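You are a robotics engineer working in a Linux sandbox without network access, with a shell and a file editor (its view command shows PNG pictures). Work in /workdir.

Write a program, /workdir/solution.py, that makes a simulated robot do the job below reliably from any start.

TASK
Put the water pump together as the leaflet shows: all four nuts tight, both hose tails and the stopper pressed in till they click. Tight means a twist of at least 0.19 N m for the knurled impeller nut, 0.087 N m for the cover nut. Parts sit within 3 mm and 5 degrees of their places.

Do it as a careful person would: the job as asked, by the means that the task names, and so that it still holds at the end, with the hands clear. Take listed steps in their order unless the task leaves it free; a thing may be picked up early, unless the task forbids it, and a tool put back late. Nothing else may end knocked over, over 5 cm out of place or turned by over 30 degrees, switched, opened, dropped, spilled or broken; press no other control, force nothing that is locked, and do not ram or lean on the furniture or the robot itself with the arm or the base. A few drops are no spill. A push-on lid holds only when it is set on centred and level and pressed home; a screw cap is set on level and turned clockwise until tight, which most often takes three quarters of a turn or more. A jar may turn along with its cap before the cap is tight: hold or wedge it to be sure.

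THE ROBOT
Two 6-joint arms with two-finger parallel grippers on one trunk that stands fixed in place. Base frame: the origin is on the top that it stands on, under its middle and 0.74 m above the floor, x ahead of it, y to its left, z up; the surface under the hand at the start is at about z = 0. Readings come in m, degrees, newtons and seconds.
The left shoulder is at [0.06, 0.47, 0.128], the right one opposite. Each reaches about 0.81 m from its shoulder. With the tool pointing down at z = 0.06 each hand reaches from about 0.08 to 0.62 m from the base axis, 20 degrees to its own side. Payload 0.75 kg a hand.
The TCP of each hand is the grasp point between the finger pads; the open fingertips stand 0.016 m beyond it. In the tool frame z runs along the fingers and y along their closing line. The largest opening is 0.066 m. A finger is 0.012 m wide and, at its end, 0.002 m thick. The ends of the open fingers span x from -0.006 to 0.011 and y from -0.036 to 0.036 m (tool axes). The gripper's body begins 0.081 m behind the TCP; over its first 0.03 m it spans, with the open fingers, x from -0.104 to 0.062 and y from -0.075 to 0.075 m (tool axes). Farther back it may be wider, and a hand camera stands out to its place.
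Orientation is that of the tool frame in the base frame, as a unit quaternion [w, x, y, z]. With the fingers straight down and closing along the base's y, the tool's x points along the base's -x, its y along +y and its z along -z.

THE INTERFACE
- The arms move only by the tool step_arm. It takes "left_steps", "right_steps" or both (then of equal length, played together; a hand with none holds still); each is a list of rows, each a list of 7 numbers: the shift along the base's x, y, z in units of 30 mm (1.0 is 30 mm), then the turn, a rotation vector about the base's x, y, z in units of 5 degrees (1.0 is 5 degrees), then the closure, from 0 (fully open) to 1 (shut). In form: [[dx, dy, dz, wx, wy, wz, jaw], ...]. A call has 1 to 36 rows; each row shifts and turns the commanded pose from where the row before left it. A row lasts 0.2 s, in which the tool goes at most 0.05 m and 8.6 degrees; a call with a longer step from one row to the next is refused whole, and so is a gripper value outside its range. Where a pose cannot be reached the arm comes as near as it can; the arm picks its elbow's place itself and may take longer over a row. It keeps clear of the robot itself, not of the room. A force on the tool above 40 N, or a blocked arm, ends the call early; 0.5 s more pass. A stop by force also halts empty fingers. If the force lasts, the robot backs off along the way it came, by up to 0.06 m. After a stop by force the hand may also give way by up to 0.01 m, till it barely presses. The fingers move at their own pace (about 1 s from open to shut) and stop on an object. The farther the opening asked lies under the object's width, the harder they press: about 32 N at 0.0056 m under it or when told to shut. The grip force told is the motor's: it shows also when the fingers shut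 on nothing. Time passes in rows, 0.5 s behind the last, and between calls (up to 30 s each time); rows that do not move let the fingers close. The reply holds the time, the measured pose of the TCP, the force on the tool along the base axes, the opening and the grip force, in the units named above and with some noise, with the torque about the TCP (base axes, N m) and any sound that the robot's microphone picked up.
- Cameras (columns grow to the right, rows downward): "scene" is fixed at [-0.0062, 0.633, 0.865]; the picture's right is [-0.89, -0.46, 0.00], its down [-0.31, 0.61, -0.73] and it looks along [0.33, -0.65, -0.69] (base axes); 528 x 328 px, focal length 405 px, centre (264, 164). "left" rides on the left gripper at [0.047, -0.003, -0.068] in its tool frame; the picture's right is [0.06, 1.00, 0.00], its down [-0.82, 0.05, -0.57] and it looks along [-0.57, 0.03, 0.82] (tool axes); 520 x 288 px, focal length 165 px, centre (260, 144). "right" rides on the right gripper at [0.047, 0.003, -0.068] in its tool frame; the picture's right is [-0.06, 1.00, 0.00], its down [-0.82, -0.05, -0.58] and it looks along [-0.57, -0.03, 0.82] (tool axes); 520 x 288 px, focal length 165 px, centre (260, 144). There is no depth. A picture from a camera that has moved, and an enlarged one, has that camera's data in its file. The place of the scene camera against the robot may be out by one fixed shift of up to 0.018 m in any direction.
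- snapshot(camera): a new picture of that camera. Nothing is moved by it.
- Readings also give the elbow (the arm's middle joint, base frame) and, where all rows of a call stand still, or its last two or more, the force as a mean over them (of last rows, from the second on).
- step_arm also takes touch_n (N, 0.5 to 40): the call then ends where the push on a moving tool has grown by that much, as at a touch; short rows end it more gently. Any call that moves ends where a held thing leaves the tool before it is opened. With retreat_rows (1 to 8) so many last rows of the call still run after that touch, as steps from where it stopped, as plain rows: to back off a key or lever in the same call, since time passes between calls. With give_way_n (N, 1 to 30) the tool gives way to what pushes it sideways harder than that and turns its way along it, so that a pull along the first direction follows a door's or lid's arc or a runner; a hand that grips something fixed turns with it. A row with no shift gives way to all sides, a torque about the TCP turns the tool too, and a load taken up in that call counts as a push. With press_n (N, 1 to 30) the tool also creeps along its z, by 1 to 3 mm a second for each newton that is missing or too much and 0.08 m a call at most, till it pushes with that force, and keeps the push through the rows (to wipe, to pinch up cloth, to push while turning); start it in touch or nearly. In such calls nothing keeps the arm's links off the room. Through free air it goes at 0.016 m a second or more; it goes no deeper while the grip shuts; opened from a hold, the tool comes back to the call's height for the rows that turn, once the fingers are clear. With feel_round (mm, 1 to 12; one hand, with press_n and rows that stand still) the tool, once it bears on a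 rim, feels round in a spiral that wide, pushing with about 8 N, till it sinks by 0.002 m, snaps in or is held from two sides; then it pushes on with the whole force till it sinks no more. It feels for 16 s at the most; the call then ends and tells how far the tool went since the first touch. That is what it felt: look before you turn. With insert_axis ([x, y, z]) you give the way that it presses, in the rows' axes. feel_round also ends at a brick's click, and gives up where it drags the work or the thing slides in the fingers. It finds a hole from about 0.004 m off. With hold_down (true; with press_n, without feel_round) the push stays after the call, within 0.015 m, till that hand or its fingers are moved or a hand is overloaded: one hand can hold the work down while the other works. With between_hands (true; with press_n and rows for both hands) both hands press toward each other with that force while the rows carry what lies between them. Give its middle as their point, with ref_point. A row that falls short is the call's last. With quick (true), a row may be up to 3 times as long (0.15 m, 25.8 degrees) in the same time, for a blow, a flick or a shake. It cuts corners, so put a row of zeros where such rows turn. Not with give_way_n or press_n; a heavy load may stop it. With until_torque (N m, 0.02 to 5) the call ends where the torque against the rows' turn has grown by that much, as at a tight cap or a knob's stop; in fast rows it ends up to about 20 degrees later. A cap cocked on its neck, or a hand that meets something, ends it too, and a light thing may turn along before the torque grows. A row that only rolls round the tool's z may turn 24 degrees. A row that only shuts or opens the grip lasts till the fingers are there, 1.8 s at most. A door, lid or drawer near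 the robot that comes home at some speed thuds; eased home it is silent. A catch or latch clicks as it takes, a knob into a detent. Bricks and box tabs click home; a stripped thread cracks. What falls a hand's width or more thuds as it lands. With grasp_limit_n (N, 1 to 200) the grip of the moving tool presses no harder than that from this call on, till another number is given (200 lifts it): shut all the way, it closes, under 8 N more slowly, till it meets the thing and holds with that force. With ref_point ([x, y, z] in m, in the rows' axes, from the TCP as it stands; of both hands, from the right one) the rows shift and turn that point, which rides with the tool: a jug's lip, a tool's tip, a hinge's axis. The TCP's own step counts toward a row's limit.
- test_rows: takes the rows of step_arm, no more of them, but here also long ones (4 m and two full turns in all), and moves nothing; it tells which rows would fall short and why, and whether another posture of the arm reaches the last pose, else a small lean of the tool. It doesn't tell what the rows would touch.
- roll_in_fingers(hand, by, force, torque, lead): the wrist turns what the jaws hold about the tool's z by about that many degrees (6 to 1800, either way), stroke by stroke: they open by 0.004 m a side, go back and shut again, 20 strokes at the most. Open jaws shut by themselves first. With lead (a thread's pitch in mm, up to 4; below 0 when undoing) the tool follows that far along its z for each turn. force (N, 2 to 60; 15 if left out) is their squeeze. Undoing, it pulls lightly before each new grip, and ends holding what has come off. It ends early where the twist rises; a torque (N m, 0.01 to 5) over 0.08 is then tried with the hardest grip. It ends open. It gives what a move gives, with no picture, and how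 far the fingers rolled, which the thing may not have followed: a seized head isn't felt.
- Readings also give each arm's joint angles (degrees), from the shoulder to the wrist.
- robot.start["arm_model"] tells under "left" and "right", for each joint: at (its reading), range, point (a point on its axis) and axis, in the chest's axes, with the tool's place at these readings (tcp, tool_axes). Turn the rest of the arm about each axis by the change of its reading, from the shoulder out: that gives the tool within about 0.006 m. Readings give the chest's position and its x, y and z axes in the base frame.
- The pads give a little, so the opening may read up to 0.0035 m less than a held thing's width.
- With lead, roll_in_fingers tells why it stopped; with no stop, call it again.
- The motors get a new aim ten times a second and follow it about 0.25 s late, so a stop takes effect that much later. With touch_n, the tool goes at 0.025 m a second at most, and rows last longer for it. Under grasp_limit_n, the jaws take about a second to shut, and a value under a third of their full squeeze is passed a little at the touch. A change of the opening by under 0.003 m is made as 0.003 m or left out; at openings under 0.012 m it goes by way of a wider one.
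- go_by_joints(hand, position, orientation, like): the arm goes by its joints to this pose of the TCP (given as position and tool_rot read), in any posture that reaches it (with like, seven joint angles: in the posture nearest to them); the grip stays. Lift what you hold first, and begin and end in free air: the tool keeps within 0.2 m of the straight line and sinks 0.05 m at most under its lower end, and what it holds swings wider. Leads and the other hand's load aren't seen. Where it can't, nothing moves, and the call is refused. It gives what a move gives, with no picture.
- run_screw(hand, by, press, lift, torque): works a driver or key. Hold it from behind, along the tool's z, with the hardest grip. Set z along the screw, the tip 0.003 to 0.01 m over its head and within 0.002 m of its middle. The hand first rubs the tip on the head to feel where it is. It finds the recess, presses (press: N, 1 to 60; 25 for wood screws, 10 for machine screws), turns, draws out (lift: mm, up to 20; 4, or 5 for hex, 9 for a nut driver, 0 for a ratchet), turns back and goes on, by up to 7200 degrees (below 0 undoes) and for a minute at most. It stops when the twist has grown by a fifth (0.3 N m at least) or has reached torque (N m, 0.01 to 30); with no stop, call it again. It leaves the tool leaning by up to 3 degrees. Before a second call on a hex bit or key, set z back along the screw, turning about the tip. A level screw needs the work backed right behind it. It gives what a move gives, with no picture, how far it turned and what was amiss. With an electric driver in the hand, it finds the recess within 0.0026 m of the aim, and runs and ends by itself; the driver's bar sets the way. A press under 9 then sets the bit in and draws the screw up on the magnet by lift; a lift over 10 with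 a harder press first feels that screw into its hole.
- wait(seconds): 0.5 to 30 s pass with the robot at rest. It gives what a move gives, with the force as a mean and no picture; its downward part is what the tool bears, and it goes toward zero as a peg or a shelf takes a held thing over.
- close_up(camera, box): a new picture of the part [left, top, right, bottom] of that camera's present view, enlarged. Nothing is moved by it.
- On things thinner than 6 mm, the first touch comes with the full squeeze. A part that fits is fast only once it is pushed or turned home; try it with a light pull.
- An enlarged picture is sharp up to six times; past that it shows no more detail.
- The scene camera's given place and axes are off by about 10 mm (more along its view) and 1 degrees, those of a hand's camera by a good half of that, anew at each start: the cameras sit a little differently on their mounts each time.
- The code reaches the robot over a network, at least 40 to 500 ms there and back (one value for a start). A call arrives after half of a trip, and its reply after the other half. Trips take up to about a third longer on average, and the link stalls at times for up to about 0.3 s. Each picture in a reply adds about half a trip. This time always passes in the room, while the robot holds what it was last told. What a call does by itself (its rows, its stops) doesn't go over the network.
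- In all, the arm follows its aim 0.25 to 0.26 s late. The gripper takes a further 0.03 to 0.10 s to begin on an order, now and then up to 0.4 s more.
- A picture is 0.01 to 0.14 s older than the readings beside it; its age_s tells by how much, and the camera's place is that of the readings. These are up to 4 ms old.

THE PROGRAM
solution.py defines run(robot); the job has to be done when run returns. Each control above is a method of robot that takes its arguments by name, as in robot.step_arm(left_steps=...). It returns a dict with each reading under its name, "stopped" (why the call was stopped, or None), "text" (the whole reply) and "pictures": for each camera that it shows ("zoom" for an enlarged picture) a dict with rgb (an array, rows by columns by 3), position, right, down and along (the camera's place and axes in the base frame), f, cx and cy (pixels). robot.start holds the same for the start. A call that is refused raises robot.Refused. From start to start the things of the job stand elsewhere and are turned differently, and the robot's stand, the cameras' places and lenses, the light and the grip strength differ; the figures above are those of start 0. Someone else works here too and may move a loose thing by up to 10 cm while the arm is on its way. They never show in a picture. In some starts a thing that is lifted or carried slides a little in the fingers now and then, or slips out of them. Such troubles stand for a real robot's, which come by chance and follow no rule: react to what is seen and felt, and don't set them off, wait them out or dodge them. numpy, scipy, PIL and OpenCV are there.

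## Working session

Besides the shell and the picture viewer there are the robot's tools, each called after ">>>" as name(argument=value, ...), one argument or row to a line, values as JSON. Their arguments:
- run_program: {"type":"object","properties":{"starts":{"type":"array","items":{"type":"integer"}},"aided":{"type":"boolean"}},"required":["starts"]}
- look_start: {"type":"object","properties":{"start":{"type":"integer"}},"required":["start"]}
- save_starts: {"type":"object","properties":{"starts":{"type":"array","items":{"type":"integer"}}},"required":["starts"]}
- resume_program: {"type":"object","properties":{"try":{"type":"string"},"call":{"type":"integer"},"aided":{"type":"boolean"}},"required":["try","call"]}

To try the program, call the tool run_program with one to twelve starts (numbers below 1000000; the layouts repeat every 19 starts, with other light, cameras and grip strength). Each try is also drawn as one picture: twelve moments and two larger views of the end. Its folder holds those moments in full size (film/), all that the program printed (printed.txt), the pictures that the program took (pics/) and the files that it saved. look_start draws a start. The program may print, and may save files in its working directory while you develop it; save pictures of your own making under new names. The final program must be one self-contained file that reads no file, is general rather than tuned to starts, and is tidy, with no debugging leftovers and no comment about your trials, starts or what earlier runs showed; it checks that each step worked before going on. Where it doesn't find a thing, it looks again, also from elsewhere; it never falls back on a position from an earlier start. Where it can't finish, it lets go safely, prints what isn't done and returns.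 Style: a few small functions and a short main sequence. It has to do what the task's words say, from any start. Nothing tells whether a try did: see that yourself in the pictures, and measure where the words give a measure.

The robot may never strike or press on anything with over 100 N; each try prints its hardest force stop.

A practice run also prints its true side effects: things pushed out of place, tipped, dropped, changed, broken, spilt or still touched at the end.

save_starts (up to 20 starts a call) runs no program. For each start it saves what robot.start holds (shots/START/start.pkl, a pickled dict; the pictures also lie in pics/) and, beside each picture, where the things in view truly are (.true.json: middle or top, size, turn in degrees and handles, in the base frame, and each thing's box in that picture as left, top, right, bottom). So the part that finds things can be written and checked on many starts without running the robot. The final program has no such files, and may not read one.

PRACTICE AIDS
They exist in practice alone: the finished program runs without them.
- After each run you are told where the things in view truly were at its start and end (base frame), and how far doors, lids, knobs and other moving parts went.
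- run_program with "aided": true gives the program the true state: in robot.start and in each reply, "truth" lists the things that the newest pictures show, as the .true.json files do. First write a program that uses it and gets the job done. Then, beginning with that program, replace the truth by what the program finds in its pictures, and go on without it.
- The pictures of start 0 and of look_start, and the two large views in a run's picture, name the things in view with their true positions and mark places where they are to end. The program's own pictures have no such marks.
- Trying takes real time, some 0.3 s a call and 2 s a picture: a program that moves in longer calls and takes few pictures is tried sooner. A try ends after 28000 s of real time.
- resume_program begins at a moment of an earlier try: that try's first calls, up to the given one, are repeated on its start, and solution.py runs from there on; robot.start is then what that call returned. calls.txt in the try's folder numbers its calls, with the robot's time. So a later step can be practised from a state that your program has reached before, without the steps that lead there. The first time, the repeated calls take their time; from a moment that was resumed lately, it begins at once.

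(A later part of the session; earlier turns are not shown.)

```bash
cd /workdir && cat src/e_plan.py src/f_look.py
```

```text
# ---------------------------------------------------------------- the bench, and ways through it

TRUNK = Shape((0, 0, 0, "0 0 any, 60 0 any, 60 70 any, 35 70 any, 35 900 any, 0 900"))
ARM_BASE = Shape((0, 0, 0, "0 0 any, 100 0 any, 100 25 any, 55 25 any, 55 180 any, 0 180"))
MOTOR_BOXES = [((0, 0, -0.119), (0.07, 0.07, 0.006)), ((-0.055, 0, -0.06), (0.025, 0.035, 0.03))]


def box_distance(points, T, middle, half):
    return (np.abs(carry(inv(T), points) - middle) - half).max(1)


class Bench:
    """All that is known of the work place. Boxes are (pose, middle, half size), balls (x, y, z, radius)."""

    def __init__(self, robot):
        self.arms, self.motor = [Arm(robot, side) for side in ("left", "right")], Thing("motor", MOTOR, mounted=True, period=360)
        self.things, self.site = pump_parts(self.motor), np.eye(4)
        self.board, self.leaflet, self.balls, self.ground = None, None, np.zeros((0, 4)), np.zeros((0, 3))

    def solids(self, skip=()):
        skip = [*skip, *[arm.held for arm in self.arms]]
        body = [] if self.motor.T is None else [(MOTOR_BODY, self.motor.T)]
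        return body + [(t.shape, t.T) for t in [self.motor, *self.things] if t.T is not None and t not in skip]

    def clearance(self, points, skip=()):
        """How far points are from all that stands on the table."""
        d, boxes = np.full(len(points), 0.07), [self.leaflet] if self.leaflet else []
        if self.motor.T is not None:
            boxes += [(self.motor.T, *box) for box in MOTOR_BOXES]
        for shape, T in self.solids(skip) + [(TRUNK, np.eye(4))] + [(ARM_BASE, pose(a.shoulder * [1, 1, 0])) for a in self.arms]:
            near = np.flatnonzero(((points - carry(T, shape.middle)) ** 2).sum(1) < (shape.radius + 0.06) ** 2)
            d[near] = np.minimum(d[near], shape.distance(carry(inv(T), points[near])))
        low = np.flatnonzero(points[:, 2] < 0.08)
        d[low] = np.minimum(d[low], (cdist(points[low], self.balls[:, :3]) - self.balls[:, 3]).min(1, initial=1))
        return np.min([d] + [box_distance(points, *box) for box in boxes], 0)

    def floor(self, points):
        """How far points are from the table and the board."""
        return np.minimum(points[:, 2], box_distance(points, *self.board) if self.board else points[:, 2] - BOARD_TOP)

    def room(self, arm, T, width, skip=(), load=False):
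        """The least clearance (m) of hand, forearm and load at each pose of the hand."""
        T, points = T.reshape(-1, 4, 4), hand_points(width)
        if load and arm.held:
            outline = carry(arm.hold, arm.held.shape.fixed[0][::5])
            points = np.r_[points, np.c_[outline, np.zeros(len(outline))]]
        elbow, wrist, _ = forward(arm.joints(T))
        links = arm.shoulder + np.stack([wrist + (elbow - wrist) * u for u in (0, 0.2, 0.4)], 1)
        world = np.concatenate([carry(T, points[:, :3]), links], 1).reshape(-1, 3)
        d = np.minimum(self.clearance(world, skip), self.floor(world))
        return (d.reshape(len(T), -1) - np.r_[points[:, 3], [0.035] * 3]).min(1)

    def merit(self, arm, T, width, skip=()):
        """Rates poses of the hand by their clearance and joint room; at -inf they are unfit."""
        shape, T = T.shape[:-2], T.reshape(-1, 4, 4)
        slack, room = joint_room(arm.joints(T)), np.zeros(len(T))
        for some in np.array_split(np.flatnonzero(slack > 2), len(T) // 400 + 1):
            if len(some):
                room[some] = self.room(arm, T[some], width, skip) / MM
        return np.where(room > 0.6, -2 / np.maximum(room, 0.1) - 12 / np.maximum(slack, 1), -np.inf).reshape(shape)

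    def path(self, arm, corners):
        """The joint path through these corners in steps of a row, or None if it passes too near something."""
        path = [corners[0]]
        for a, b in zip(corners, corners[1:]):
            step = gap(*arm.hands(np.array([a, b])))
            path += list(np.linspace(a, b, int(max(norm(step[:3]) / 26, np.abs(b - a).max() / 6)) + 2)[1:])
        T = arm.hands(np.array(path))
        room = self.room(arm, T, arm.width, load=True)
        from_ends = [room[i] + 0.25 * norm(T[:, :3, 3] - T[i, :3, 3], axis=1) for i in (0, -1)]
        return np.array(path[1:]) if np.all(room > np.min(from_ends, 0).clip(max=0.025) - 0.004) else None

    def travel(self, arm, q):
        """Takes the arm to these joint angles, by raised corners where the straight way is not free."""
        routes = [[arm.aim, q]]
        for spread in np.linspace(2, 18, 300):
            swing = RNG.normal(size=(2, 6)) * [1, 0, 1, 0, 1, 0] * spread - RNG.uniform(0, 2.5, (2, 1)) * spread * np.eye(6)[1]
            routes.append([arm.aim, *np.clip([arm.aim, q] + swing, JOINT_LOW, JOINT_HIGH), q])
        for route in routes:
            path = self.path(arm, route)
            if path is not None:
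                arm.bias = np.zeros(6)
                arm.drive(path, learn=not arm.adrift)
                return arm.anchor() if arm.adrift else None
        raise Failed(f"there is no free way for the {arm.side} arm")

    def park(self, arm):
        self.travel(arm, np.array([np.copysign(12, arm.shoulder[1]), -22, 92, 0, 95, 0]))

    def go(self, arm, T):
        """Takes this hand to pose T, and the other one out of its way."""
        for other in self.arms:
            if other is not arm and other.q[0] * np.sign(other.shoulder[1]) < 8:
                self.park(other)
        self.travel(arm, arm.joints(T)[0])

# ---------------------------------------------------------------- getting one's bearings

def viewpoints(bench, arm, point, distance, leans=(0, 15, 30, 45)):
    """Free poses of the hand from which its camera sees the point clear of the fingers."""
    turn, lean, roll = np.array(list(product(range(-60, 61, 30), leans, range(-90, 91, 45)))).T
    T = leaning(bearing(point - arm.shoulder) + turn, lean, roll)
    T[:, :3, 3] = point - carry(T, [arm.lens[:3, 3]])[:, 0] - distance * (T[:, :3, :3] @ [-0.29, 0, 0.957])
    return T[(joint_room(arm.joints(T)) > 12) & (bench.room(arm, T, FULL_OPENING, load=True) > 0.02)]


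def take_view(bench, point, distance, whim=0.0, slant=0, arms=None):
    """Brings a camera to where it sees the point past all else, at about this slant; with whim, from a chance side."""
    for arm in arms or sorted(bench.arms, key=lambda arm: norm(arm.shoulder - point) + whim * RNG.normal() / 20):
        poses = viewpoints(bench, arm, point, distance)
        if len(poses):
            sight = (poses @ arm.lens)[:, :3, 3] - point
            free = bench.clearance((point + sight[:, None] * np.linspace(0.3, 0.9, 8)[:, None]).reshape(-1, 3))
            cost = np.abs(angle(sight, UP) - slant) / 10 + np.abs(arm.joints(poses) - arm.q).sum(1) / 150 + whim * RNG.normal(size=len(poses))
            bench.go(arm, poses[np.argmin(cost - 200 * free.reshape(len(poses), -1).min(1).clip(max=0.03))])
            if arm.width < 0.06 and not arm.held:
                arm.open(FULL_OPENING)
            return arm
    raise Failed("there is no place to look from")


def look_down(bench, point, radius, distance, **how):
    """A picture of the ball round a point, from above."""
    return take_view(bench, point, distance, **how).view(point, radius)


def look(bench, arm, thing, T=None, margin=0.008):
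    """A close-up of a thing, with all that may hide it as screens."""
    T = thing.T if T is None else T
    view = arm.view(carry(T, thing.shape.middle), thing.shape.radius + margin)
    view.screens = [s for s in bench.solids([thing]) if norm(s[1][:3, 3] - T[:3, 3]) < 0.2]
    if arm.held and arm.held is not thing:
        view.screens.append((arm.held.shape, arm.hand @ arm.hold))
    return view


def patches(view, mask, height):
    """The connected patches of a mask, the largest first: (area in square mm, place on that level, mask)."""
    mask = cv2.morphologyEx(mask.astype(np.uint8), cv2.MORPH_OPEN, np.ones((3, 3)))
    count, labels, stats, centres = cv2.connectedComponentsWithStats(cv2.morphologyEx(mask, cv2.MORPH_CLOSE, np.ones((5, 5))))
    places = view.on_plane(centres, height)
    areas = stats[:, 4] * (carry(inv(view.T), places)[:, 2] / view.f / MM) ** 2
    return [(areas[i], places[i], labels == i) for i in np.argsort(-areas) if i > 0 and areas[i] > 40]


def sight_motor(view, T, turns):
    """Seeks the motor widely round pose T; gives its pose and the share of its edges that were found."""
    reach = view.f * 0.06 / norm(T[:3, 3] - view.T[:3, 3])
    fits = [fit([view], MOTOR, start, doubt(10, 15, 6, 6), reaches=(16, 10, 6, 4, 3))
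            for start in scan(view, MOTOR, np.array([rise(h) @ T @ spin(a) for a in turns for h in (-0.02, 0, 0.02)]), reach)[:12]]
    return max(fits, key=lambda f: f[1])


def fit_trims(bench):
    """Fits both arms' trims, and the motor's place on the board, to all sightings of the motor."""
    spread = np.r_[np.tile([2.5] * 5 + [3, 3, 3, 1.5, 1.5, 3, 6, 6, 6], 2), 50, 50, 10]

    def motor(x):
        return nudge(bench.motor.T, [x[28], x[29], 0, 0, 0, x[30]])

    def misses(x):
        rows = [x / spread]
        for arm, trim in zip(bench.arms, (x[:14], x[14:28])):
            if arm.sightings:
                q, seen = map(np.array, zip(*arm.sightings))
                rows.append((gap(arm.hands(q, trim) @ arm.lens @ seen, motor(x)) / np.repeat([0.3, 0.12], 3)).ravel())
        return np.concatenate(rows)
    x = least_squares(misses, np.r_[bench.arms[0].trim, bench.arms[1].trim, 0, 0, 0], loss="soft_l1", f_scale=2).x
    bench.arms[0].trim, bench.arms[1].trim, bench.motor.T = x[:14], x[14:28], motor(x)


def find_motor(bench):
    """Looks at each large blue thing till one is the motor."""
    for y, arm in product((0, -0.15, 0.15, -0.3, 0.3), bench.arms):
        with suppress(Failed):
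            view = look_down(bench, np.array([0.3, y, 0.1]), 1, 0.33, arms=[arm])
            for area, place, _ in patches(view, view.tints == BLUE, FLANGE_TOP):
                if area > 2500 and 0.1 < place[0] < 0.55 and abs(place[1]) < 0.4:
                    near = look_down(bench, place, 0.11, 0.25, arms=[arm])
                    T, share = sight_motor(near, pose(place), range(0, 120, 10))
                    if share > 0.55:
                        bench.motor.T = pose([*T[:2, 3], FLANGE_TOP]) @ spin(bearing(T[:2, 0]))
                        arm.sightings.append((near.q, inv(near.T) @ T))
                        return fit_trims(bench)
    raise Failed("the motor is not to be seen")


def calibrate(bench, arm):
    """Looks at the motor from several sides, and learns from that where the hand truly is."""
    motor, tried = bench.motor, []
    for _ in range(16):
        wide = len(arm.sightings) < 3
        poses = viewpoints(bench, arm, motor.middle, 0.22 if wide else 0.16, leans=(0, 20, 40))
        if tried:
            unlike = norm((arm.joints(poses)[:, None] - tried) * [2, 2, 2, 1, 1, 0.7], axis=2).min(1)
            bench.go(arm, poses[np.argsort(unlike)[int(len(poses) * RNG.uniform(0.85, 0.99))]])
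        else:
            bench.go(arm, arm.nearest(poses))
        tried.append(arm.q)
        view = look(bench, arm, motor, margin=0.035 if wide else 0)
        T, share = sight_motor(view, motor.T, range(-16, 17, 8)) if wide else best_fit(
            [view], MOTOR, motor.T, doubt(3, 3, 1, 1.5), tries=10, reaches=(24, 16, 10, 6, 4, 3))
        if share > 0.55:
            arm.sightings.append((view.q, inv(view.T) @ T))
            fit_trims(bench)
        if len(arm.sightings) >= 8:
            return
    raise Failed(f"the {arm.side} camera does not find the motor")


def find_leaflet(bench, views):
    """The box that the leaflet fills: it leans back from the nearest edge of the large white patch behind the motor."""
    points = np.zeros((0, 3))
    for view in views:
        ground = carry(inv(bench.site), view.on_plane(view.grid(1), BOARD_TOP).reshape(-1, 3)).reshape(*view.tints.shape, 3)
        light = view.tone.mean(2) > 1.08 * np.median(view.tone.mean(2)[view.tints <= WOOD])
        behind = (np.abs(ground[..., 0] - 0.3) < 0.2) & (np.abs(ground[..., 1]) < 0.45)
        for area, _, mask in patches(view, (view.tints == GREY) & light & behind, BOARD_TOP):
            if area > 6000:
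                points = np.r_[points, ground[mask]]
    if not len(points):
        raise Failed("the leaflet is not to be seen")
    near = np.percentile(points[:, 0], 0.2)
    sides = np.percentile(points[points[:, 0] < near + 0.04, 1], [0, 100])
    return bench.site @ pose([near, sides.mean(), BOARD_TOP], [0, 24, 0]), (0.1, 0, 0.15), (0.1, np.ptp(sides) / 2 + 0.01, 0.16)


def get_bearings(bench):
    """Learns the hands' true poses, and finds the motor, the way it faces and the leaflet."""
    for arm in bench.arms:
        bench.travel(arm, np.array([np.copysign(25, arm.shoulder[1]), -8, 102, 0, 78, 0]))
        arm.learn_lens()
    find_motor(bench)
    for arm in bench.arms:
        calibrate(bench, arm)
    views = [look_down(bench, bench.motor.T[:3, 3] + [0.07, 0, -0.05], 1, 0.33, arms=[arm]) for arm in bench.arms[::-1]]
    for view in views:
        view.screens = bench.solids()
    bench.motor.T = max(bench.motor.T @ spin(np.arange(0, 360, 120)),
                        key=lambda T: sum(fit([view], MOTOR_FOOT, T, doubt(3, 2, 0.5, 1), reaches=(6, 4, 3))[1] for view in views))
    bench.site = pose(bench.motor.T[:3, 3] * [1, 1, 0]) @ spin((bearing(bench.motor.T[:2, 0]) + 45) % 90 - 45)
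    bench.leaflet = find_leaflet(bench, views)


# ---------------------------------------------------------------- finding the parts

SURE = 0.48     # no other thing gets a part's picture score this high


def open_ground(bench, view, margin=0.003):
    """The pixels at which the camera sees the ground past the fingers and all known things."""
    px = view.grid(4)
    free = view.shows(view.on_plane(px.reshape(-1, 2), 0.02))
    for height in (0.005, 0.014, 0.022, 0.03, 0.045, 0.06, 0.08, 0.1, 0.13):
        free[free] = bench.clearance(view.on_plane(px.reshape(-1, 2)[free], height)) > margin
    return cv2.resize(free.reshape(px.shape[:2]).astype(np.uint8), view.size, interpolation=cv2.INTER_NEAREST) > 0


def blobs(view, free):
    """The patches that are not ground and have a sharp outline, as stains in the wood have not."""
    spans = [(cv2.dilate(view.tone, np.ones((n, n))) - cv2.erode(view.tone, np.ones((n, n)))).max(2) for n in (4, 11)]
    found = []
    for tints in ([GREY], [BLUE], [RED], range(RED + 1, len(TINTS))):
        for area, place, mask in patches(view, np.isin(view.tints, tints) & free, 0.02):
            border = cv2.morphologyEx(mask.astype(np.uint8), cv2.MORPH_GRADIENT, np.ones((3, 3))) > 0
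            if np.percentile(spans[0][border], 80) > 18 and np.percentile(spans[0][border] / (spans[1][border] + 1), 80) > 0.5:
                found.append((area, place, mask))
    return sorted(found, key=lambda blob: -blob[0])


def suspects(bench, view, blob):
    """The loose parts that may be this blob, by its colour and size."""
    tint = np.bincount(view.tints[blob[2]]).argmax()
    return [t for t in bench.things if not t.mounted and 0.04 < blob[0] / (np.pi * (t.shape.radius / MM) ** 2) < 1.6
            and max(PAINTS[paint][tint] for paint in t.shape.paint if paint != "any") >= 0.6]


def resting_poses(thing, view, place):
    """The ways in which the thing may rest so that its middle shows where the place does."""
    shape, around = thing.shape, ray(np.arange(0, 360, 10))
    x, y = np.clip(view.pixels(place + around * (shape.radius + 0.008)), 0, view.size - 1).astype(int).T
    board, wood = (view.tints[y, x] == tint for tint in (BOARD, WOOD))
    ways = [(0, floor) for floor, seen in ((BOARD_TOP, board.sum() > 2), (0, wood.sum() > 2)) if seen] or [(0, BOARD_TOP)]
    outward = ray(bearing(around[wood].sum(0) - around[board].sum(0)))
    poses = []
    for tilt in thing.tilts:
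        slopes = [] if len(ways) < 2 else [18] if tilt == 90 else [a for a in (11, 22, 35, 50) if a * shape.radius < 1.3]
        yaws = np.arange(0, 360, 10) if tilt == 90 else np.arange(0, thing.period, 10) if thing.period > 15 else [0]
        for yaw, roll, (slope, floor) in product(yaws, shape.rolls[::2] if tilt == 90 else shape.rolls,
                                                 ways + [(a, 0) for a in slopes] + [(0, 2 * BOARD_TOP)] * (shape is GASKET)):
            T = pose(turn=np.cross(UP, outward) * slope) @ spin(yaw) @ pose(turn=[0, tilt, 0]) @ spin(roll) @ pose(-shape.middle)
            poses.append(pose(view.on_plane(view.pixels(place), floor - carry(T, shape.fixed[0])[:, 2].min())) @ T)
    return np.array(poses)


def recognise(view, thing, blob):
    """How well the thing explains the blob, and at which pose."""
    shape, (_, place, mask), results = thing.shape, blob, []
    reach = view.f * (0.006 + 0.35 * shape.radius) / norm(place - view.T[:3, 3])
    for T in scan(view, shape, resting_poses(thing, view, place), reach)[:12]:
        T, share = fit([view], shape, T, doubt(3, 2, 5, 8), reaches=(9, 6, 4, 3))
        if thing.period > 15:
            T = max(T @ spin(np.arange(0, 120 if shape is GASKET else 1, 3)), key=lambda T: view.match(shape, T, 3)[3].mean())
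            T, share = fit([view], shape, T, doubt(3, 2, 5, 8), reaches=(4, 3))
        paint, covered = likeness(view, shape, T, mask)
        results.append((share * paint * covered ** 0.5, T))
    return max(results, key=lambda result: result[0])


def examine(bench, place, area, whim):
    """Takes a close look at what lies at this place, and notes which part it is, if any."""
    radius = 0.025 + np.sqrt(area) * 0.55 * MM
    for _ in range(2):
        view = look_down(bench, place, radius, 0.13 + radius, whim=whim)
        near = [blob for blob in blobs(view, open_ground(bench, view)) if norm(blob[1] - place) < radius * 0.7]
        if not near or not (near[0][2][[6, -7]].any() or near[0][0] > 3 * area):
            break
        area, place, _ = near[0]
        radius = max(radius, 0.025 + np.sqrt(area) * 0.55 * MM)
    if not near:
        return
    view.screens = [s for s in bench.solids() if norm(s[1][:3, 3] - place) < 0.2]
    things = sorted(suspects(bench, view, near[0]), key=lambda t: t.score)
    results = {t.shape: t for t in things[::-1]}.values()
    results = sorted([(*recognise(view, thing, near[0]), thing) for thing in results], key=lambda result: -result[0])
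    for score, T, thing in results:
        if score > max(0.36, 0.8 * results[0][0]) and score > thing.score:
            thing.T, thing.score = T, score
            return


def note_board(bench, view, free):
    """Adds the picture's board and wood to those seen before, and fits the board's rectangle to them."""
    px = view.grid(6).reshape(-1, 2)
    x, y = px.astype(int).T
    points, tints = view.on_plane(px, BOARD_TOP), view.tints[y, x]
    keep = free[y, x] & (tints <= WOOD) & (angle(view.T[:3, 3] - points, UP) < 50)
    bench.ground = np.r_[bench.ground, np.c_[carry(inv(bench.site), points)[:, :2], 1 - 2 * tints][keep]]
    low, high = np.full(2, -1.0), np.full(2, 1.0)
    for axis in (0, 1, 0, 1):
        strip = bench.ground[(bench.ground[:, 1 - axis] > low[1 - axis]) & (bench.ground[:, 1 - axis] < high[1 - axis])]
        strip = strip[np.argsort(strip[:, axis])]
        total = np.cumsum(strip[:, 2])
        if (strip[:, 2] > 0).sum() < 300:
            return
        last = np.argmax(total - np.minimum.accumulate(total))
        low[axis], high[axis] = strip[[total[:last + 1].argmin(), last], axis]
    bench.board = bench.site, (*(low + high) / 2, 0), (*(high - low) / 2, BOARD_TOP)


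def note_clutter(bench, views):
    """Fills what else lies on the board, such as the gasket's rest and the nut driver, with balls."""
    balls = []
    for view in views:
        px = view.grid(1)
        ground = view.on_plane(px.reshape(-1, 2), BOARD_TOP)
        inside = (np.abs(carry(inv(bench.site), ground) - bench.board[1]) < np.array(bench.board[2]) - [0.008, 0.008, -1]).all(1)
        inside &= angle(view.T[:3, 3] - ground, UP) < 45
        mask = (view.tints != BOARD) & inside.reshape(px.shape[:2]) & open_ground(bench, view, 0.002)
        depth = cv2.distanceTransform(np.pad(mask.astype(np.uint8), 1), cv2.DIST_L2, 5)[1:-1, 1:-1]
        for pixel, size in zip(*[a[(depth > 3) & (depth > cv2.dilate(depth, np.ones((5, 5))) - 0.3)] for a in (px, depth)]):
            radius = min(size * carry(inv(view.T), view.on_plane(pixel, 0.02))[2] / view.f, 0.017)
            ball = np.r_[view.on_plane(pixel, BOARD_TOP + radius), radius]
            if radius > 0.003 and norm(np.reshape(balls, (-1, 4)) - ball, axis=1).min(initial=1) > 0.7 * radius:
                balls.append(ball)
    balls = np.reshape(balls, (-1, 4))
    bench.balls = balls[bench.clearance(balls[:, :3], [t for t in bench.things if t.shape is GASKET]) > balls[:, 3] + 0.006]


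def sweep(bench, wanted, near=None, whim=0.0):
    """Looks over the table piece by piece, from a place outward, till the wanted parts are found."""
    local = np.array(list(product(np.arange(-0.28, 0.3, 0.02), np.arange(-0.52, 0.53, 0.02), [BOARD_TOP])))
    places, views, examined = carry(bench.site, local), [], np.zeros((0, 3))
    order = local @ [0.3, 1, 0] + 2 * (np.abs(local[:, :2]) > [0.19, 0.41]).any(1) if near is None else norm(places - near, axis=1)
    places = places[np.argsort(order)]
    places = places[places[:, 0] > 0]
    while any(thing.score < SURE for thing in wanted):
        places = places[bench.clearance(places + 0.01 * UP) > 0.004]
        if not len(places):
            break
        spot = places[norm(places - places[0], axis=1) < 0.11].mean(0)
        try:
            view = look_down(bench, spot if bench.clearance(spot[None] + 0.05 * UP) > 0.02 else places[0], 0.085, 0.21, whim=whim)
        except Failed:
            places = places[norm(places - places[0], axis=1) > 0.03]
            continue
        free = open_ground(bench, view)
        note_board(bench, view, free)
        views.append(view)
        seen = np.pad(cv2.erode(np.pad(free.astype(np.uint8), 1), np.ones((21, 21)))[1:-1, 1:-1], 1)
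        x, y = np.clip(view.pixels(places) + 1, 0, view.size + 1).astype(int).T
        places = places[1:][((seen[y, x] == 0) | (angle(view.T[:3, 3] - places, UP) > 50))[1:]]
        for blob in blobs(view, free):
            area, place, _ = blob
            fresh = norm(examined - place, axis=1).min(initial=1) > 0.015 and bench.clearance(place[None]) > 0.003
            if fresh and angle(view.T[:3, 3] - place, UP) < 55 and any(t.score < SURE for t in suspects(bench, view, blob)):
                examined = np.r_[examined, [place]]
                with suppress(Failed):
                    examine(bench, place, area, whim)
    return views


def find_again(bench, thing, near):
    """Seeks a part that is not where it was, more than once and from other sides."""
    for whim in (0, 1, 2):
        if thing.T is None:
            sweep(bench, [thing], near, whim)
    if thing.T is None:
        raise Failed(f"the {thing.name} is not to be found")
```

```bash
cd /workdir && cat src/g_handle.py src/h_main.py
```

```text
# ---------------------------------------------------------------- choosing a grip

STANDOFF, LIFT = 0.045, 0.035
Way = namedtuple("Way", "arm approach grip opening spot")


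def access(bench, thing, poses, grips, gape, offsets):
    """Rates each arm and grip on the part at each pose, with the hand lifted and drawn back by each of the offsets."""
    T, widths = poses[None] @ grips[:, None], np.minimum(thing.span(grips) + gape, FULL_OPENING)
    lean, skew = angle(T[..., :3, 2], -UP), np.abs(T[..., 2, 1])
    merits = np.array([np.where((lean < 72) & (skew < 0.45), -(lean / 40) ** 2 - 8 * skew, -np.inf)] * 2)
    for (arm, merit), (lift, back), width in product(zip(bench.arms, merits), offsets, set(widths)):
        free = (merit > -np.inf) & (widths == width)[:, None]
        merit[free] += bench.merit(arm, rise(lift) @ T[free] @ rise(-back), width, [thing])
    return merits


def at_rest(bench, thing, T, grips, gape):
    """For each arm, grip and symmetry: how well the part can be taken from pose T, or laid there."""
    height = bench.floor(carry(T, thing.shape.fixed[0])).min()
    poses = rise(-height * (height < 0.005)) @ T @ thing.symmetries()
    return access(bench, thing, poses, grips, gape, [(0, 0), (0, STANDOFF), (LIFT, 0)])


def at_seat(bench, thing, grips):
    """For each arm, grip and spin: how well the part can be put on."""
    merits = access(bench, thing, thing.place @ thing.spins, grips, 0.004, [(thing.let_go * MM, 0), ((thing.entry + 30) * MM, 0)])
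    lean = angle(grips[:, :3, 2], -UP)[:, None]
    return merits - np.where(lean > thing.lean + 1, np.inf, (lean / 45) ** 3)


def free_spots(bench, thing):
    """Chance poses in which the part may rest on a free piece of the board."""
    _, middle, half = bench.board
    inside = (np.abs(bench.ground - middle) < np.subtract(half, thing.shape.radius))[:, :2].all(1)
    places = carry(bench.site, RNG.permutation(bench.ground[inside & (bench.ground[:, 2] > 0)])[:3000] * [1, 1, 0])
    for place in places[bench.clearance(places + 0.018 * UP, [thing]) > min(thing.shape.radius + 0.02, 0.066)][:120]:
        T = spin(RNG.uniform(0, 360)) @ pose(turn=[0, RNG.choice(thing.tilts), 0]) @ pose(-thing.shape.middle)
        yield pose(place + (BOARD_TOP - carry(T, thing.shape.fixed[0])[:, 2].min()) * UP) @ T


def ways_to_take(bench, thing):
    """The merits of all grips on the part where it lies, with the fingers' gape and slew that its corner allows."""
    best = None
    for rank, (gape, slew) in enumerate([(12, 0), (12, 15), (12, -15), (8, 0), (14, 28), (14, -28), (5, 0)]):
        merits = at_rest(bench, thing, thing.T, thing.grips(slew)[0], gape * MM) - rank / 2
        if best is None or merits.max() > best[0].max():
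            best = merits, gape * MM, slew
        if merits.max() > -8:
            break
    return best


def plan(bench, thing, whim):
    """The best way to take the part; with a spot to lay it on, if that is the better way to its seat."""
    (grips, cost), (take, gape, slew) = thing.grips(), ways_to_take(bench, thing)
    cost, seats = cost + whim * RNG.normal(size=len(cost)), at_seat(bench, thing, grips)
    takes, gives = take.max(2) - cost, seats.max(2)
    options, useful = [((takes + gives).max(), takes + gives, None)], np.maximum(takes, gives).max(0) > -np.inf
    for T in free_spots(bench, thing):
        if options[0][0] > -14 or sum(option[0] > -25 for option in options) > 10:
            break
        there = np.full(take.shape, -np.inf)
        there[:, useful] = at_rest(bench, thing, T, grips[useful], 0.012)
        first, second = takes + there.max(2), max((there.max(2) - cost + gives).max(), -40)
        unsteady = abs(angle(T[:3, 2], UP) - thing.tilts[0]) > 1
        options.append((second + first.max() / 3 - 4 * unsteady, first, T @ thing.symmetries()[there.argmax(2)]))
    best, merit, spots = max(options, key=lambda option: option[0])
    if best == -np.inf:
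        raise Failed(f"no hand can take the {thing.name}")
    arm, k = np.unravel_index(merit.argmax(), merit.shape)
    thing.T, thing.seat = thing.T @ thing.symmetries()[take[arm, k].argmax()], thing.seat @ thing.spins[seats[arm, k].argmax()]
    return Way(bench.arms[arm], thing.grips(slew)[0][k], grips[k], thing.span(grips[k]) + gape, None if spots is None else spots[arm, k])


# ---------------------------------------------------------------- picking and placing

def sight(bench, arm, thing, spread, tries):
    """The thing's pose in a close-up from where the hand is, and the share of its edges that were found."""
    view = look(bench, arm, thing, margin=1.5 * spread[0] * MM + 0.002)
    if thing is arm.held:
        thing.T = arm.hand @ arm.hold
    reach = view.f * spread[0] * MM / norm(thing.middle - view.T[:3, 3])
    reaches, rolls = [r for r in (24, 16, 10) if r < 2 * reach] + [6, 4, 3], thing.shape.rolls
    T, share = max((best_fit([view], thing.shape, thing.T @ spin(a), spread, tries=tries // len(rolls), reaches=reaches)
                    for a in rolls), key=lambda f: f[1])
    return T, share * (thing.mounted or thing is arm.held or likeness(view, thing.shape, T)[0] > 0.35)


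def locate(bench, arm, thing, spread):
    """Looks where exactly the thing is, and seeks it more widely if it shows poorly there. The pump moves as one."""
    T, share = sight(bench, arm, thing, spread, 24)
    if share < 0.45:
        T, share = max((T, share + 0.08), sight(bench, arm, thing, 3 * spread, 72), key=lambda f: f[1])
    if share < 0.38:
        raise Failed(f"the {thing.name} is not where it should be")
    if thing.period <= 15:
        T = pose((T - thing.T)[:3, 3]) @ aligned(thing.T, T[:3, 2])
    change = T @ inv(thing.T)
    for moved in [t for t in [bench.motor, *bench.things] if t.mounted] if thing.mounted else [thing]:
        moved.T = change @ moved.T


def check_hold(bench, arm, spread=doubt(3, 2, 5, 3)):
    """Sees how the part sits in the fingers."""
    thing = arm.held
    if not arm.holding:
        raise Failed(f"the {thing.name} is not in the fingers")
    thing.T = arm.hand @ arm.hold
    locate(bench, arm, thing, spread)
    arm.hold = inv(arm.hand) @ thing.T


def pick(bench, thing, way):
    """Takes the part, after two looks on the way there, and lifts it."""
    arm = way.arm
    arm.open(way.opening)
    bench.go(arm, thing.T @ way.approach @ rise(-STANDOFF))
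    locate(bench, arm, thing, doubt(5, 3, 3, 5))
    arm.glide(thing.T @ way.approach @ rise(-0.02), learn=True)
    locate(bench, arm, thing, doubt(3, 2, 2, 2))
    arm.arrive(thing.T @ way.approach, within=0.7, depth=1)
    arm.shut(thing.force)
    arm.held, arm.hold, arm.source = thing, inv(arm.hand) @ thing.T @ way.approach @ inv(way.grip), arm.hand
    arm.glide(rise(LIFT) @ arm.hand, 5)
    check_hold(bench, arm)


def touch_down(arm, way):
    """Lowers the hand onto what should lie so many mm below, with a light push; it may go 3.5 mm farther."""
    level = arm.hand[2, 3] / MM - way
    for push in (way - 1, 3, 2, 2):
        arm.sink(push)
        if arm.hand[2, 3] / MM < level - 3.5 or arm.force[2] > 9:
            break


def release(arm):
    """Lets go, and draws the hand up and a little back."""
    thing = arm.held
    thing.T = arm.hand @ arm.hold
    arm.relax()
    arm.open(thing.span(inv(arm.hold)) + (0.004 if thing.let_go else 0.007))
    arm.held = None
    arm.glide(rise(0.025) @ arm.hand @ rise(-0.005), 5)


def set_down(bench, arm, T):
    """Lays the held part on the table, with the hand at pose T."""
    bench.go(arm, rise(LIFT) @ T)
    arm.arrive(rise(0.005) @ T, within=3, depth=2.5)
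    touch_down(arm, gap(T, arm.hand)[2])
    release(arm)


def fetch(bench, thing, whim):
    """Gets the part into a hand that can put it on."""
    for _ in range(4):
        way = plan(bench, thing, whim)
        pick(bench, thing, way)
        if way.spot is None:
            return way.arm
        set_down(bench, way.arm, way.spot @ inv(way.arm.hold))
    raise Failed(f"the {thing.name} does not come to lie well")


def line_up(bench, arm, thing):
    """Brings the held part over its seat, and looks at both. The cover hides the motor, which is seen from beside it."""
    def over(height):
        return thing.place @ rise((thing.entry + height) * MM) @ inv(arm.hold)
    if thing.shape is COVER:
        aside = pose(ray(np.arange(0, 360, 20)) * 0.11) @ over(35)
        seen = carry(inv(aside @ arm.lens), [thing.base.middle])[:, 0]
        bench.go(arm, arm.nearest(aside[(bench.merit(arm, aside, arm.width) > -np.inf) & (np.abs(seen[:, 1] / seen[:, 2]) < 0.5)]))
        locate(bench, arm, thing.base, doubt(3, 0.3, 0.15, 1))
    bench.go(arm, over(30))
    arm.glide(over(15), learn=True)
    check_hold(bench, arm)
    if thing.shape is not COVER:
        locate(bench, arm, thing.base, doubt(2, 0.7, 0.3, 1))


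def probe(bench, arm, thing, shift):
    """Sets the held part down lightly, so many mm off where its seat seems to be; tells whether it went in."""
    slope = arm.rates(arm.hold)[1, :3]
    hover = pose((shift + 4 * slope / slope[2]) * MM) @ thing.place @ rise(thing.entry * MM)
    arm.arrive(hover @ inv(arm.hold), arm.hold, 0.3, 1.8)
    touch_down(arm, gap(thing.place, arm.hand @ arm.hold)[2] - thing.entry)
    if gap(thing.place, arm.hand @ arm.hold)[2] < thing.entry - thing.bite:
        check_hold(bench, arm, doubt(1, 1, 3, 2))
    off = gap(thing.place, arm.hand @ arm.hold)
    return off[2] < thing.entry - thing.bite and norm(off[:2]) < 4


def put_on(bench, arm, thing):
    """Threads the held part onto its seat, as far as it goes with a light push, and lets go.

    A camera tells depth poorly, so the tries are spread along its line of sight."""
    for tries, depth in enumerate([-0.5, -1.5, 0.5, -2.5, 1.5, 0, -1, 1, -2, -3] * 3):
        if tries % 5 == 0:
            line_up(bench, arm, thing)
        way = (arm.hand @ arm.hold)[:3, 3] - (arm.hand @ arm.lens)[:3, 3]
        way = way / norm(way) * [1, 1, 0]
        if probe(bench, arm, thing, depth * way * norm(way) ** 2 + RNG.normal(size=3) * [1, 1, 0] * min(tries / 15, 0.6)):
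            for level in [*np.arange(thing.entry - 10, thing.let_go + 1, -9), thing.let_go - 1]:
                goal = thing.place @ rise(level * MM) @ inv(arm.hold)
                goal[:2, 3] = arm.hand[:2, 3]
                if gap(goal, arm.hand)[2] > 3 and arm.glide(goal, 3)[2] < -4:
                    break
            thing.mounted = True
            return release(arm)
        arm.glide(thing.place @ rise((thing.entry + 15) * MM) @ inv(arm.hold), 3)
    raise Failed(f"the {thing.name} does not go on")


# ---------------------------------------------------------------- making fast

def height_over_seat(bench, arm, thing):
    """Looks how far (mm) a part that was put on stands above its seat."""
    view = look(bench, arm, thing, thing.place @ rise(thing.entry * MM / 2), thing.entry * MM / 3 + 0.003)
    T, share = max((fit([view], thing.shape, thing.place @ rise(h * MM) @ spin(a), doubt(0.7, 2, 1.5, 4), reaches=(10, 6, 4, 3))
                    for h in np.arange(-1, thing.entry + 3, 1.5) for a in thing.shape.rolls), key=lambda f: f[1])
    if share < 0.25:
        raise Failed(f"the {thing.name} is not on the pump")
    thing.T = T
    return gap(thing.place, T)[2]


def inspect(bench, thing):
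    """The part's height over its seat, from a slanting look. If it shows from no side, it has come off."""
    for whim in (0, 2, 4):
        with suppress(Failed):
            arm = take_view(bench, carry(thing.place, thing.shape.middle), 0.15, whim, slant=45)
            locate(bench, arm, thing.base, doubt(3, 0.7, 0.3, 1))
            return height_over_seat(bench, arm, thing)
    thing.mounted = False
    raise Failed(f"the {thing.name} is not on the pump")


def stroke_plan(bench, nut, opening):
    """The arm, the hand's pose on the nut's seat in the middle of a stroke, and the stroke's angle that turn it best."""
    rolls, options = np.arange(0, 360, 4), []
    for arm, (heading, lean) in product(bench.arms, [(0, 0), *product(range(0, 360, 30), (5, 10, 15, 20))]):
        off_axis = arm.frames(arm.trim)[1][:3, 3] * [0.5, 0.5, 0]
        T = rise(nut.thread.height * MM) @ leaning(heading, lean, rolls) @ pose(off_axis + [0, 0, 0.003])
        merit = bench.merit(arm, nut.place @ T, opening, [nut])
        for half in range(4, 9):
            worst = np.min([np.roll(merit, i) for i in range(-half, half + 1)], 0)
            options.append((worst.max() + min(half, 6) + half / 5 - lean / 5, arm, T[worst.argmax()], 8 * half))
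    best = max(options, key=lambda option: option[0])
    if best[0] == -np.inf:
        raise Failed(f"no hand has room to turn the {nut.name}")
    return best[1:]


def tighten(arm, nut, opening, stroke):
    """Turns the nut on in small steps; tells whether its twist was reached in three strokes."""
    turned, firm = stroke, 0
    for tries in range(45):
        arm.play(arm.jaw_row(opening) + arm.roll_rows(-turned) + arm.jaw_row(0), grasp_limit_n=200)
        goal, twists = nut.thread.twist * (1.1 - 0.005 * tries), [0]
        for turned in range(8, stroke + 1, 8):
            arm.play(arm.roll_rows(8))
            twists.append(arm.twist)
            if twists[-1] > goal and (twists[-2] > goal or twists[-1] > 1.2 * goal):
                firm += 1
                break
        if firm == 3:
            break
    arm.play(arm.jaw_row(opening) + arm.roll_rows(stroke / 2 - turned))
    return firm == 3


def screw(bench, nut):
    """Runs a nut that stands on its thread down by short strokes; tells whether it then got tight."""
    opening = nut.width + 0.005
    arm, middle, stroke = stroke_plan(bench, nut, opening)
    arm.open(opening + 0.01)
    bench.go(arm, nut.place @ rise(0.05) @ middle)
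    locate(bench, arm, nut.base, doubt(2, 0.7, 0.3, 1))
    arm.glide(nut.place @ rise(0.03) @ middle, learn=True)
    height = height_over_seat(bench, arm, nut)
    arm.open(opening)
    arm.arrive(nut.place @ middle, within=0.7)
    arm.play(arm.roll_rows(stroke / 2))
    for _ in range(int((height - 1) / nut.thread.pitch * 360 / max(stroke, 60))):
        arm.play(arm.jaw_row(opening) + arm.roll_rows(-stroke) + arm.jaw_row(0) + arm.roll_rows(stroke), grasp_limit_n=nut.thread.grip)
    tight = tighten(arm, nut, opening, stroke)
    arm.glide(nut.place @ rise(0.035) @ middle, 5)
    return tight


def press(bench, thing):
    """Pushes a part home with the fingertips; tells whether the push was firm."""
    top, opening = np.multiply(thing.top, MM)
    turn, lean = np.array(list(product(range(0, 360, 15), (0, 8, -8, 16, -16, 24, -24, 32, -32)))).T
    tips = rise(top) @ leaning(turn, lean) @ pose(np.outer(-4 * np.sign(lean), [MM, 0, 0]))
    lift = gap(thing.place, thing.T)[2] * MM
    merits = [sum(bench.merit(arm, thing.place @ rise(h) @ tips, opening, [thing, bench.motor]) for h in (0, lift + 0.04))
              - np.abs(lean) / 4 for arm in bench.arms]
    if np.max(merits) == -np.inf:
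        raise Failed(f"no hand has room to press the {thing.name}")
    which, best = np.unravel_index(np.argmax(merits), np.shape(merits))
    arm = bench.arms[which]
    arm.open(opening)
    bench.go(arm, thing.place @ rise(lift + 0.04) @ tips[best])
    arm.glide(thing.place @ rise(lift + 0.03) @ tips[best], learn=True)
    locate(bench, arm, thing.base, doubt(2, 0.7, 0.3, 1))
    lift = height_over_seat(bench, arm, thing) * MM
    home = pose((thing.T - thing.place)[:3, 3] * [1, 1, 0]) @ thing.place @ tips[best]
    arm.arrive(rise(lift + 0.004) @ home, within=0.8, depth=2.5)
    aim, force = np.array([0, 0, lift + 0.004]), np.zeros(3)
    while force[2] < 32 and aim[2] > -0.02:
        aim += np.r_[0.12 * force[:2] * (force[2] > 10), -np.clip((33 - force[2]) / 3.5, 1, 6)] * MM
        arm.glide(pose(aim) @ home, 2)
        force = arm.force
    arm.glide(rise(lift + 0.035) @ home, 3)
    return force[2] >= 32


def secure(bench, thing):
    """Screws or presses a part that was put on till it sits on its seat, and fast if it has to be."""
    fast = not (thing.thread or thing.tight_fit)
    for _ in range(4):
        if inspect(bench, thing) < thing.slack and fast:
            return
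        fast = (screw if thing.thread else press)(bench, thing)
    raise Failed(f"the {thing.name} does not go home")


# ---------------------------------------------------------------- the job

def come_clear(bench, arm):
    """After a mishap: draws the hand up from what it is near, and lays back what it still holds."""
    arm.relax()
    if not arm.holding:
        arm.held = None
        arm.open(arm.width + 0.005)
    with suppress(Failed):
        for _ in range(5):
            if bench.room(arm, arm.hand, arm.width, load=True)[0] < 0.012:
                arm.glide(rise(0.015) @ arm.hand @ rise(-0.003), 3)
    if arm.held:
        set_down(bench, arm, arm.source)


def install(bench, thing, troubles):
    """Fetches one part, puts it on and makes it fast; after a mishap, looks where it is and tries again."""
    near = bench.motor.middle
    for attempt in range(7):
        try:
            if not thing.mounted:
                find_again(bench, thing, near)
                put_on(bench, fetch(bench, thing, whim=attempt / 3), thing)
            return secure(bench, thing)
        except troubles as trouble:
            reason = trouble
            for arm in bench.arms:
                with suppress(troubles):
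                    come_clear(bench, arm)
            if not thing.mounted and thing.T is not None:
                near, thing.T, thing.score = thing.middle, None, 0
    raise Failed(reason)


def run(robot):
    bench, troubles = Bench(robot), (Failed, robot.Refused, ValueError)
    to_do = list(bench.things)
    try:
        get_bearings(bench)
        note_clutter(bench, sweep(bench, to_do))
        while to_do:
            install(bench, to_do[0], troubles)
            to_do.pop(0)
    except troubles as trouble:
        print(f"Stopped, as {trouble}. Not done: {', '.join(thing.name for thing in to_do)}.")
    for arm in bench.arms:
        with suppress(troubles):
            bench.park(arm)
```

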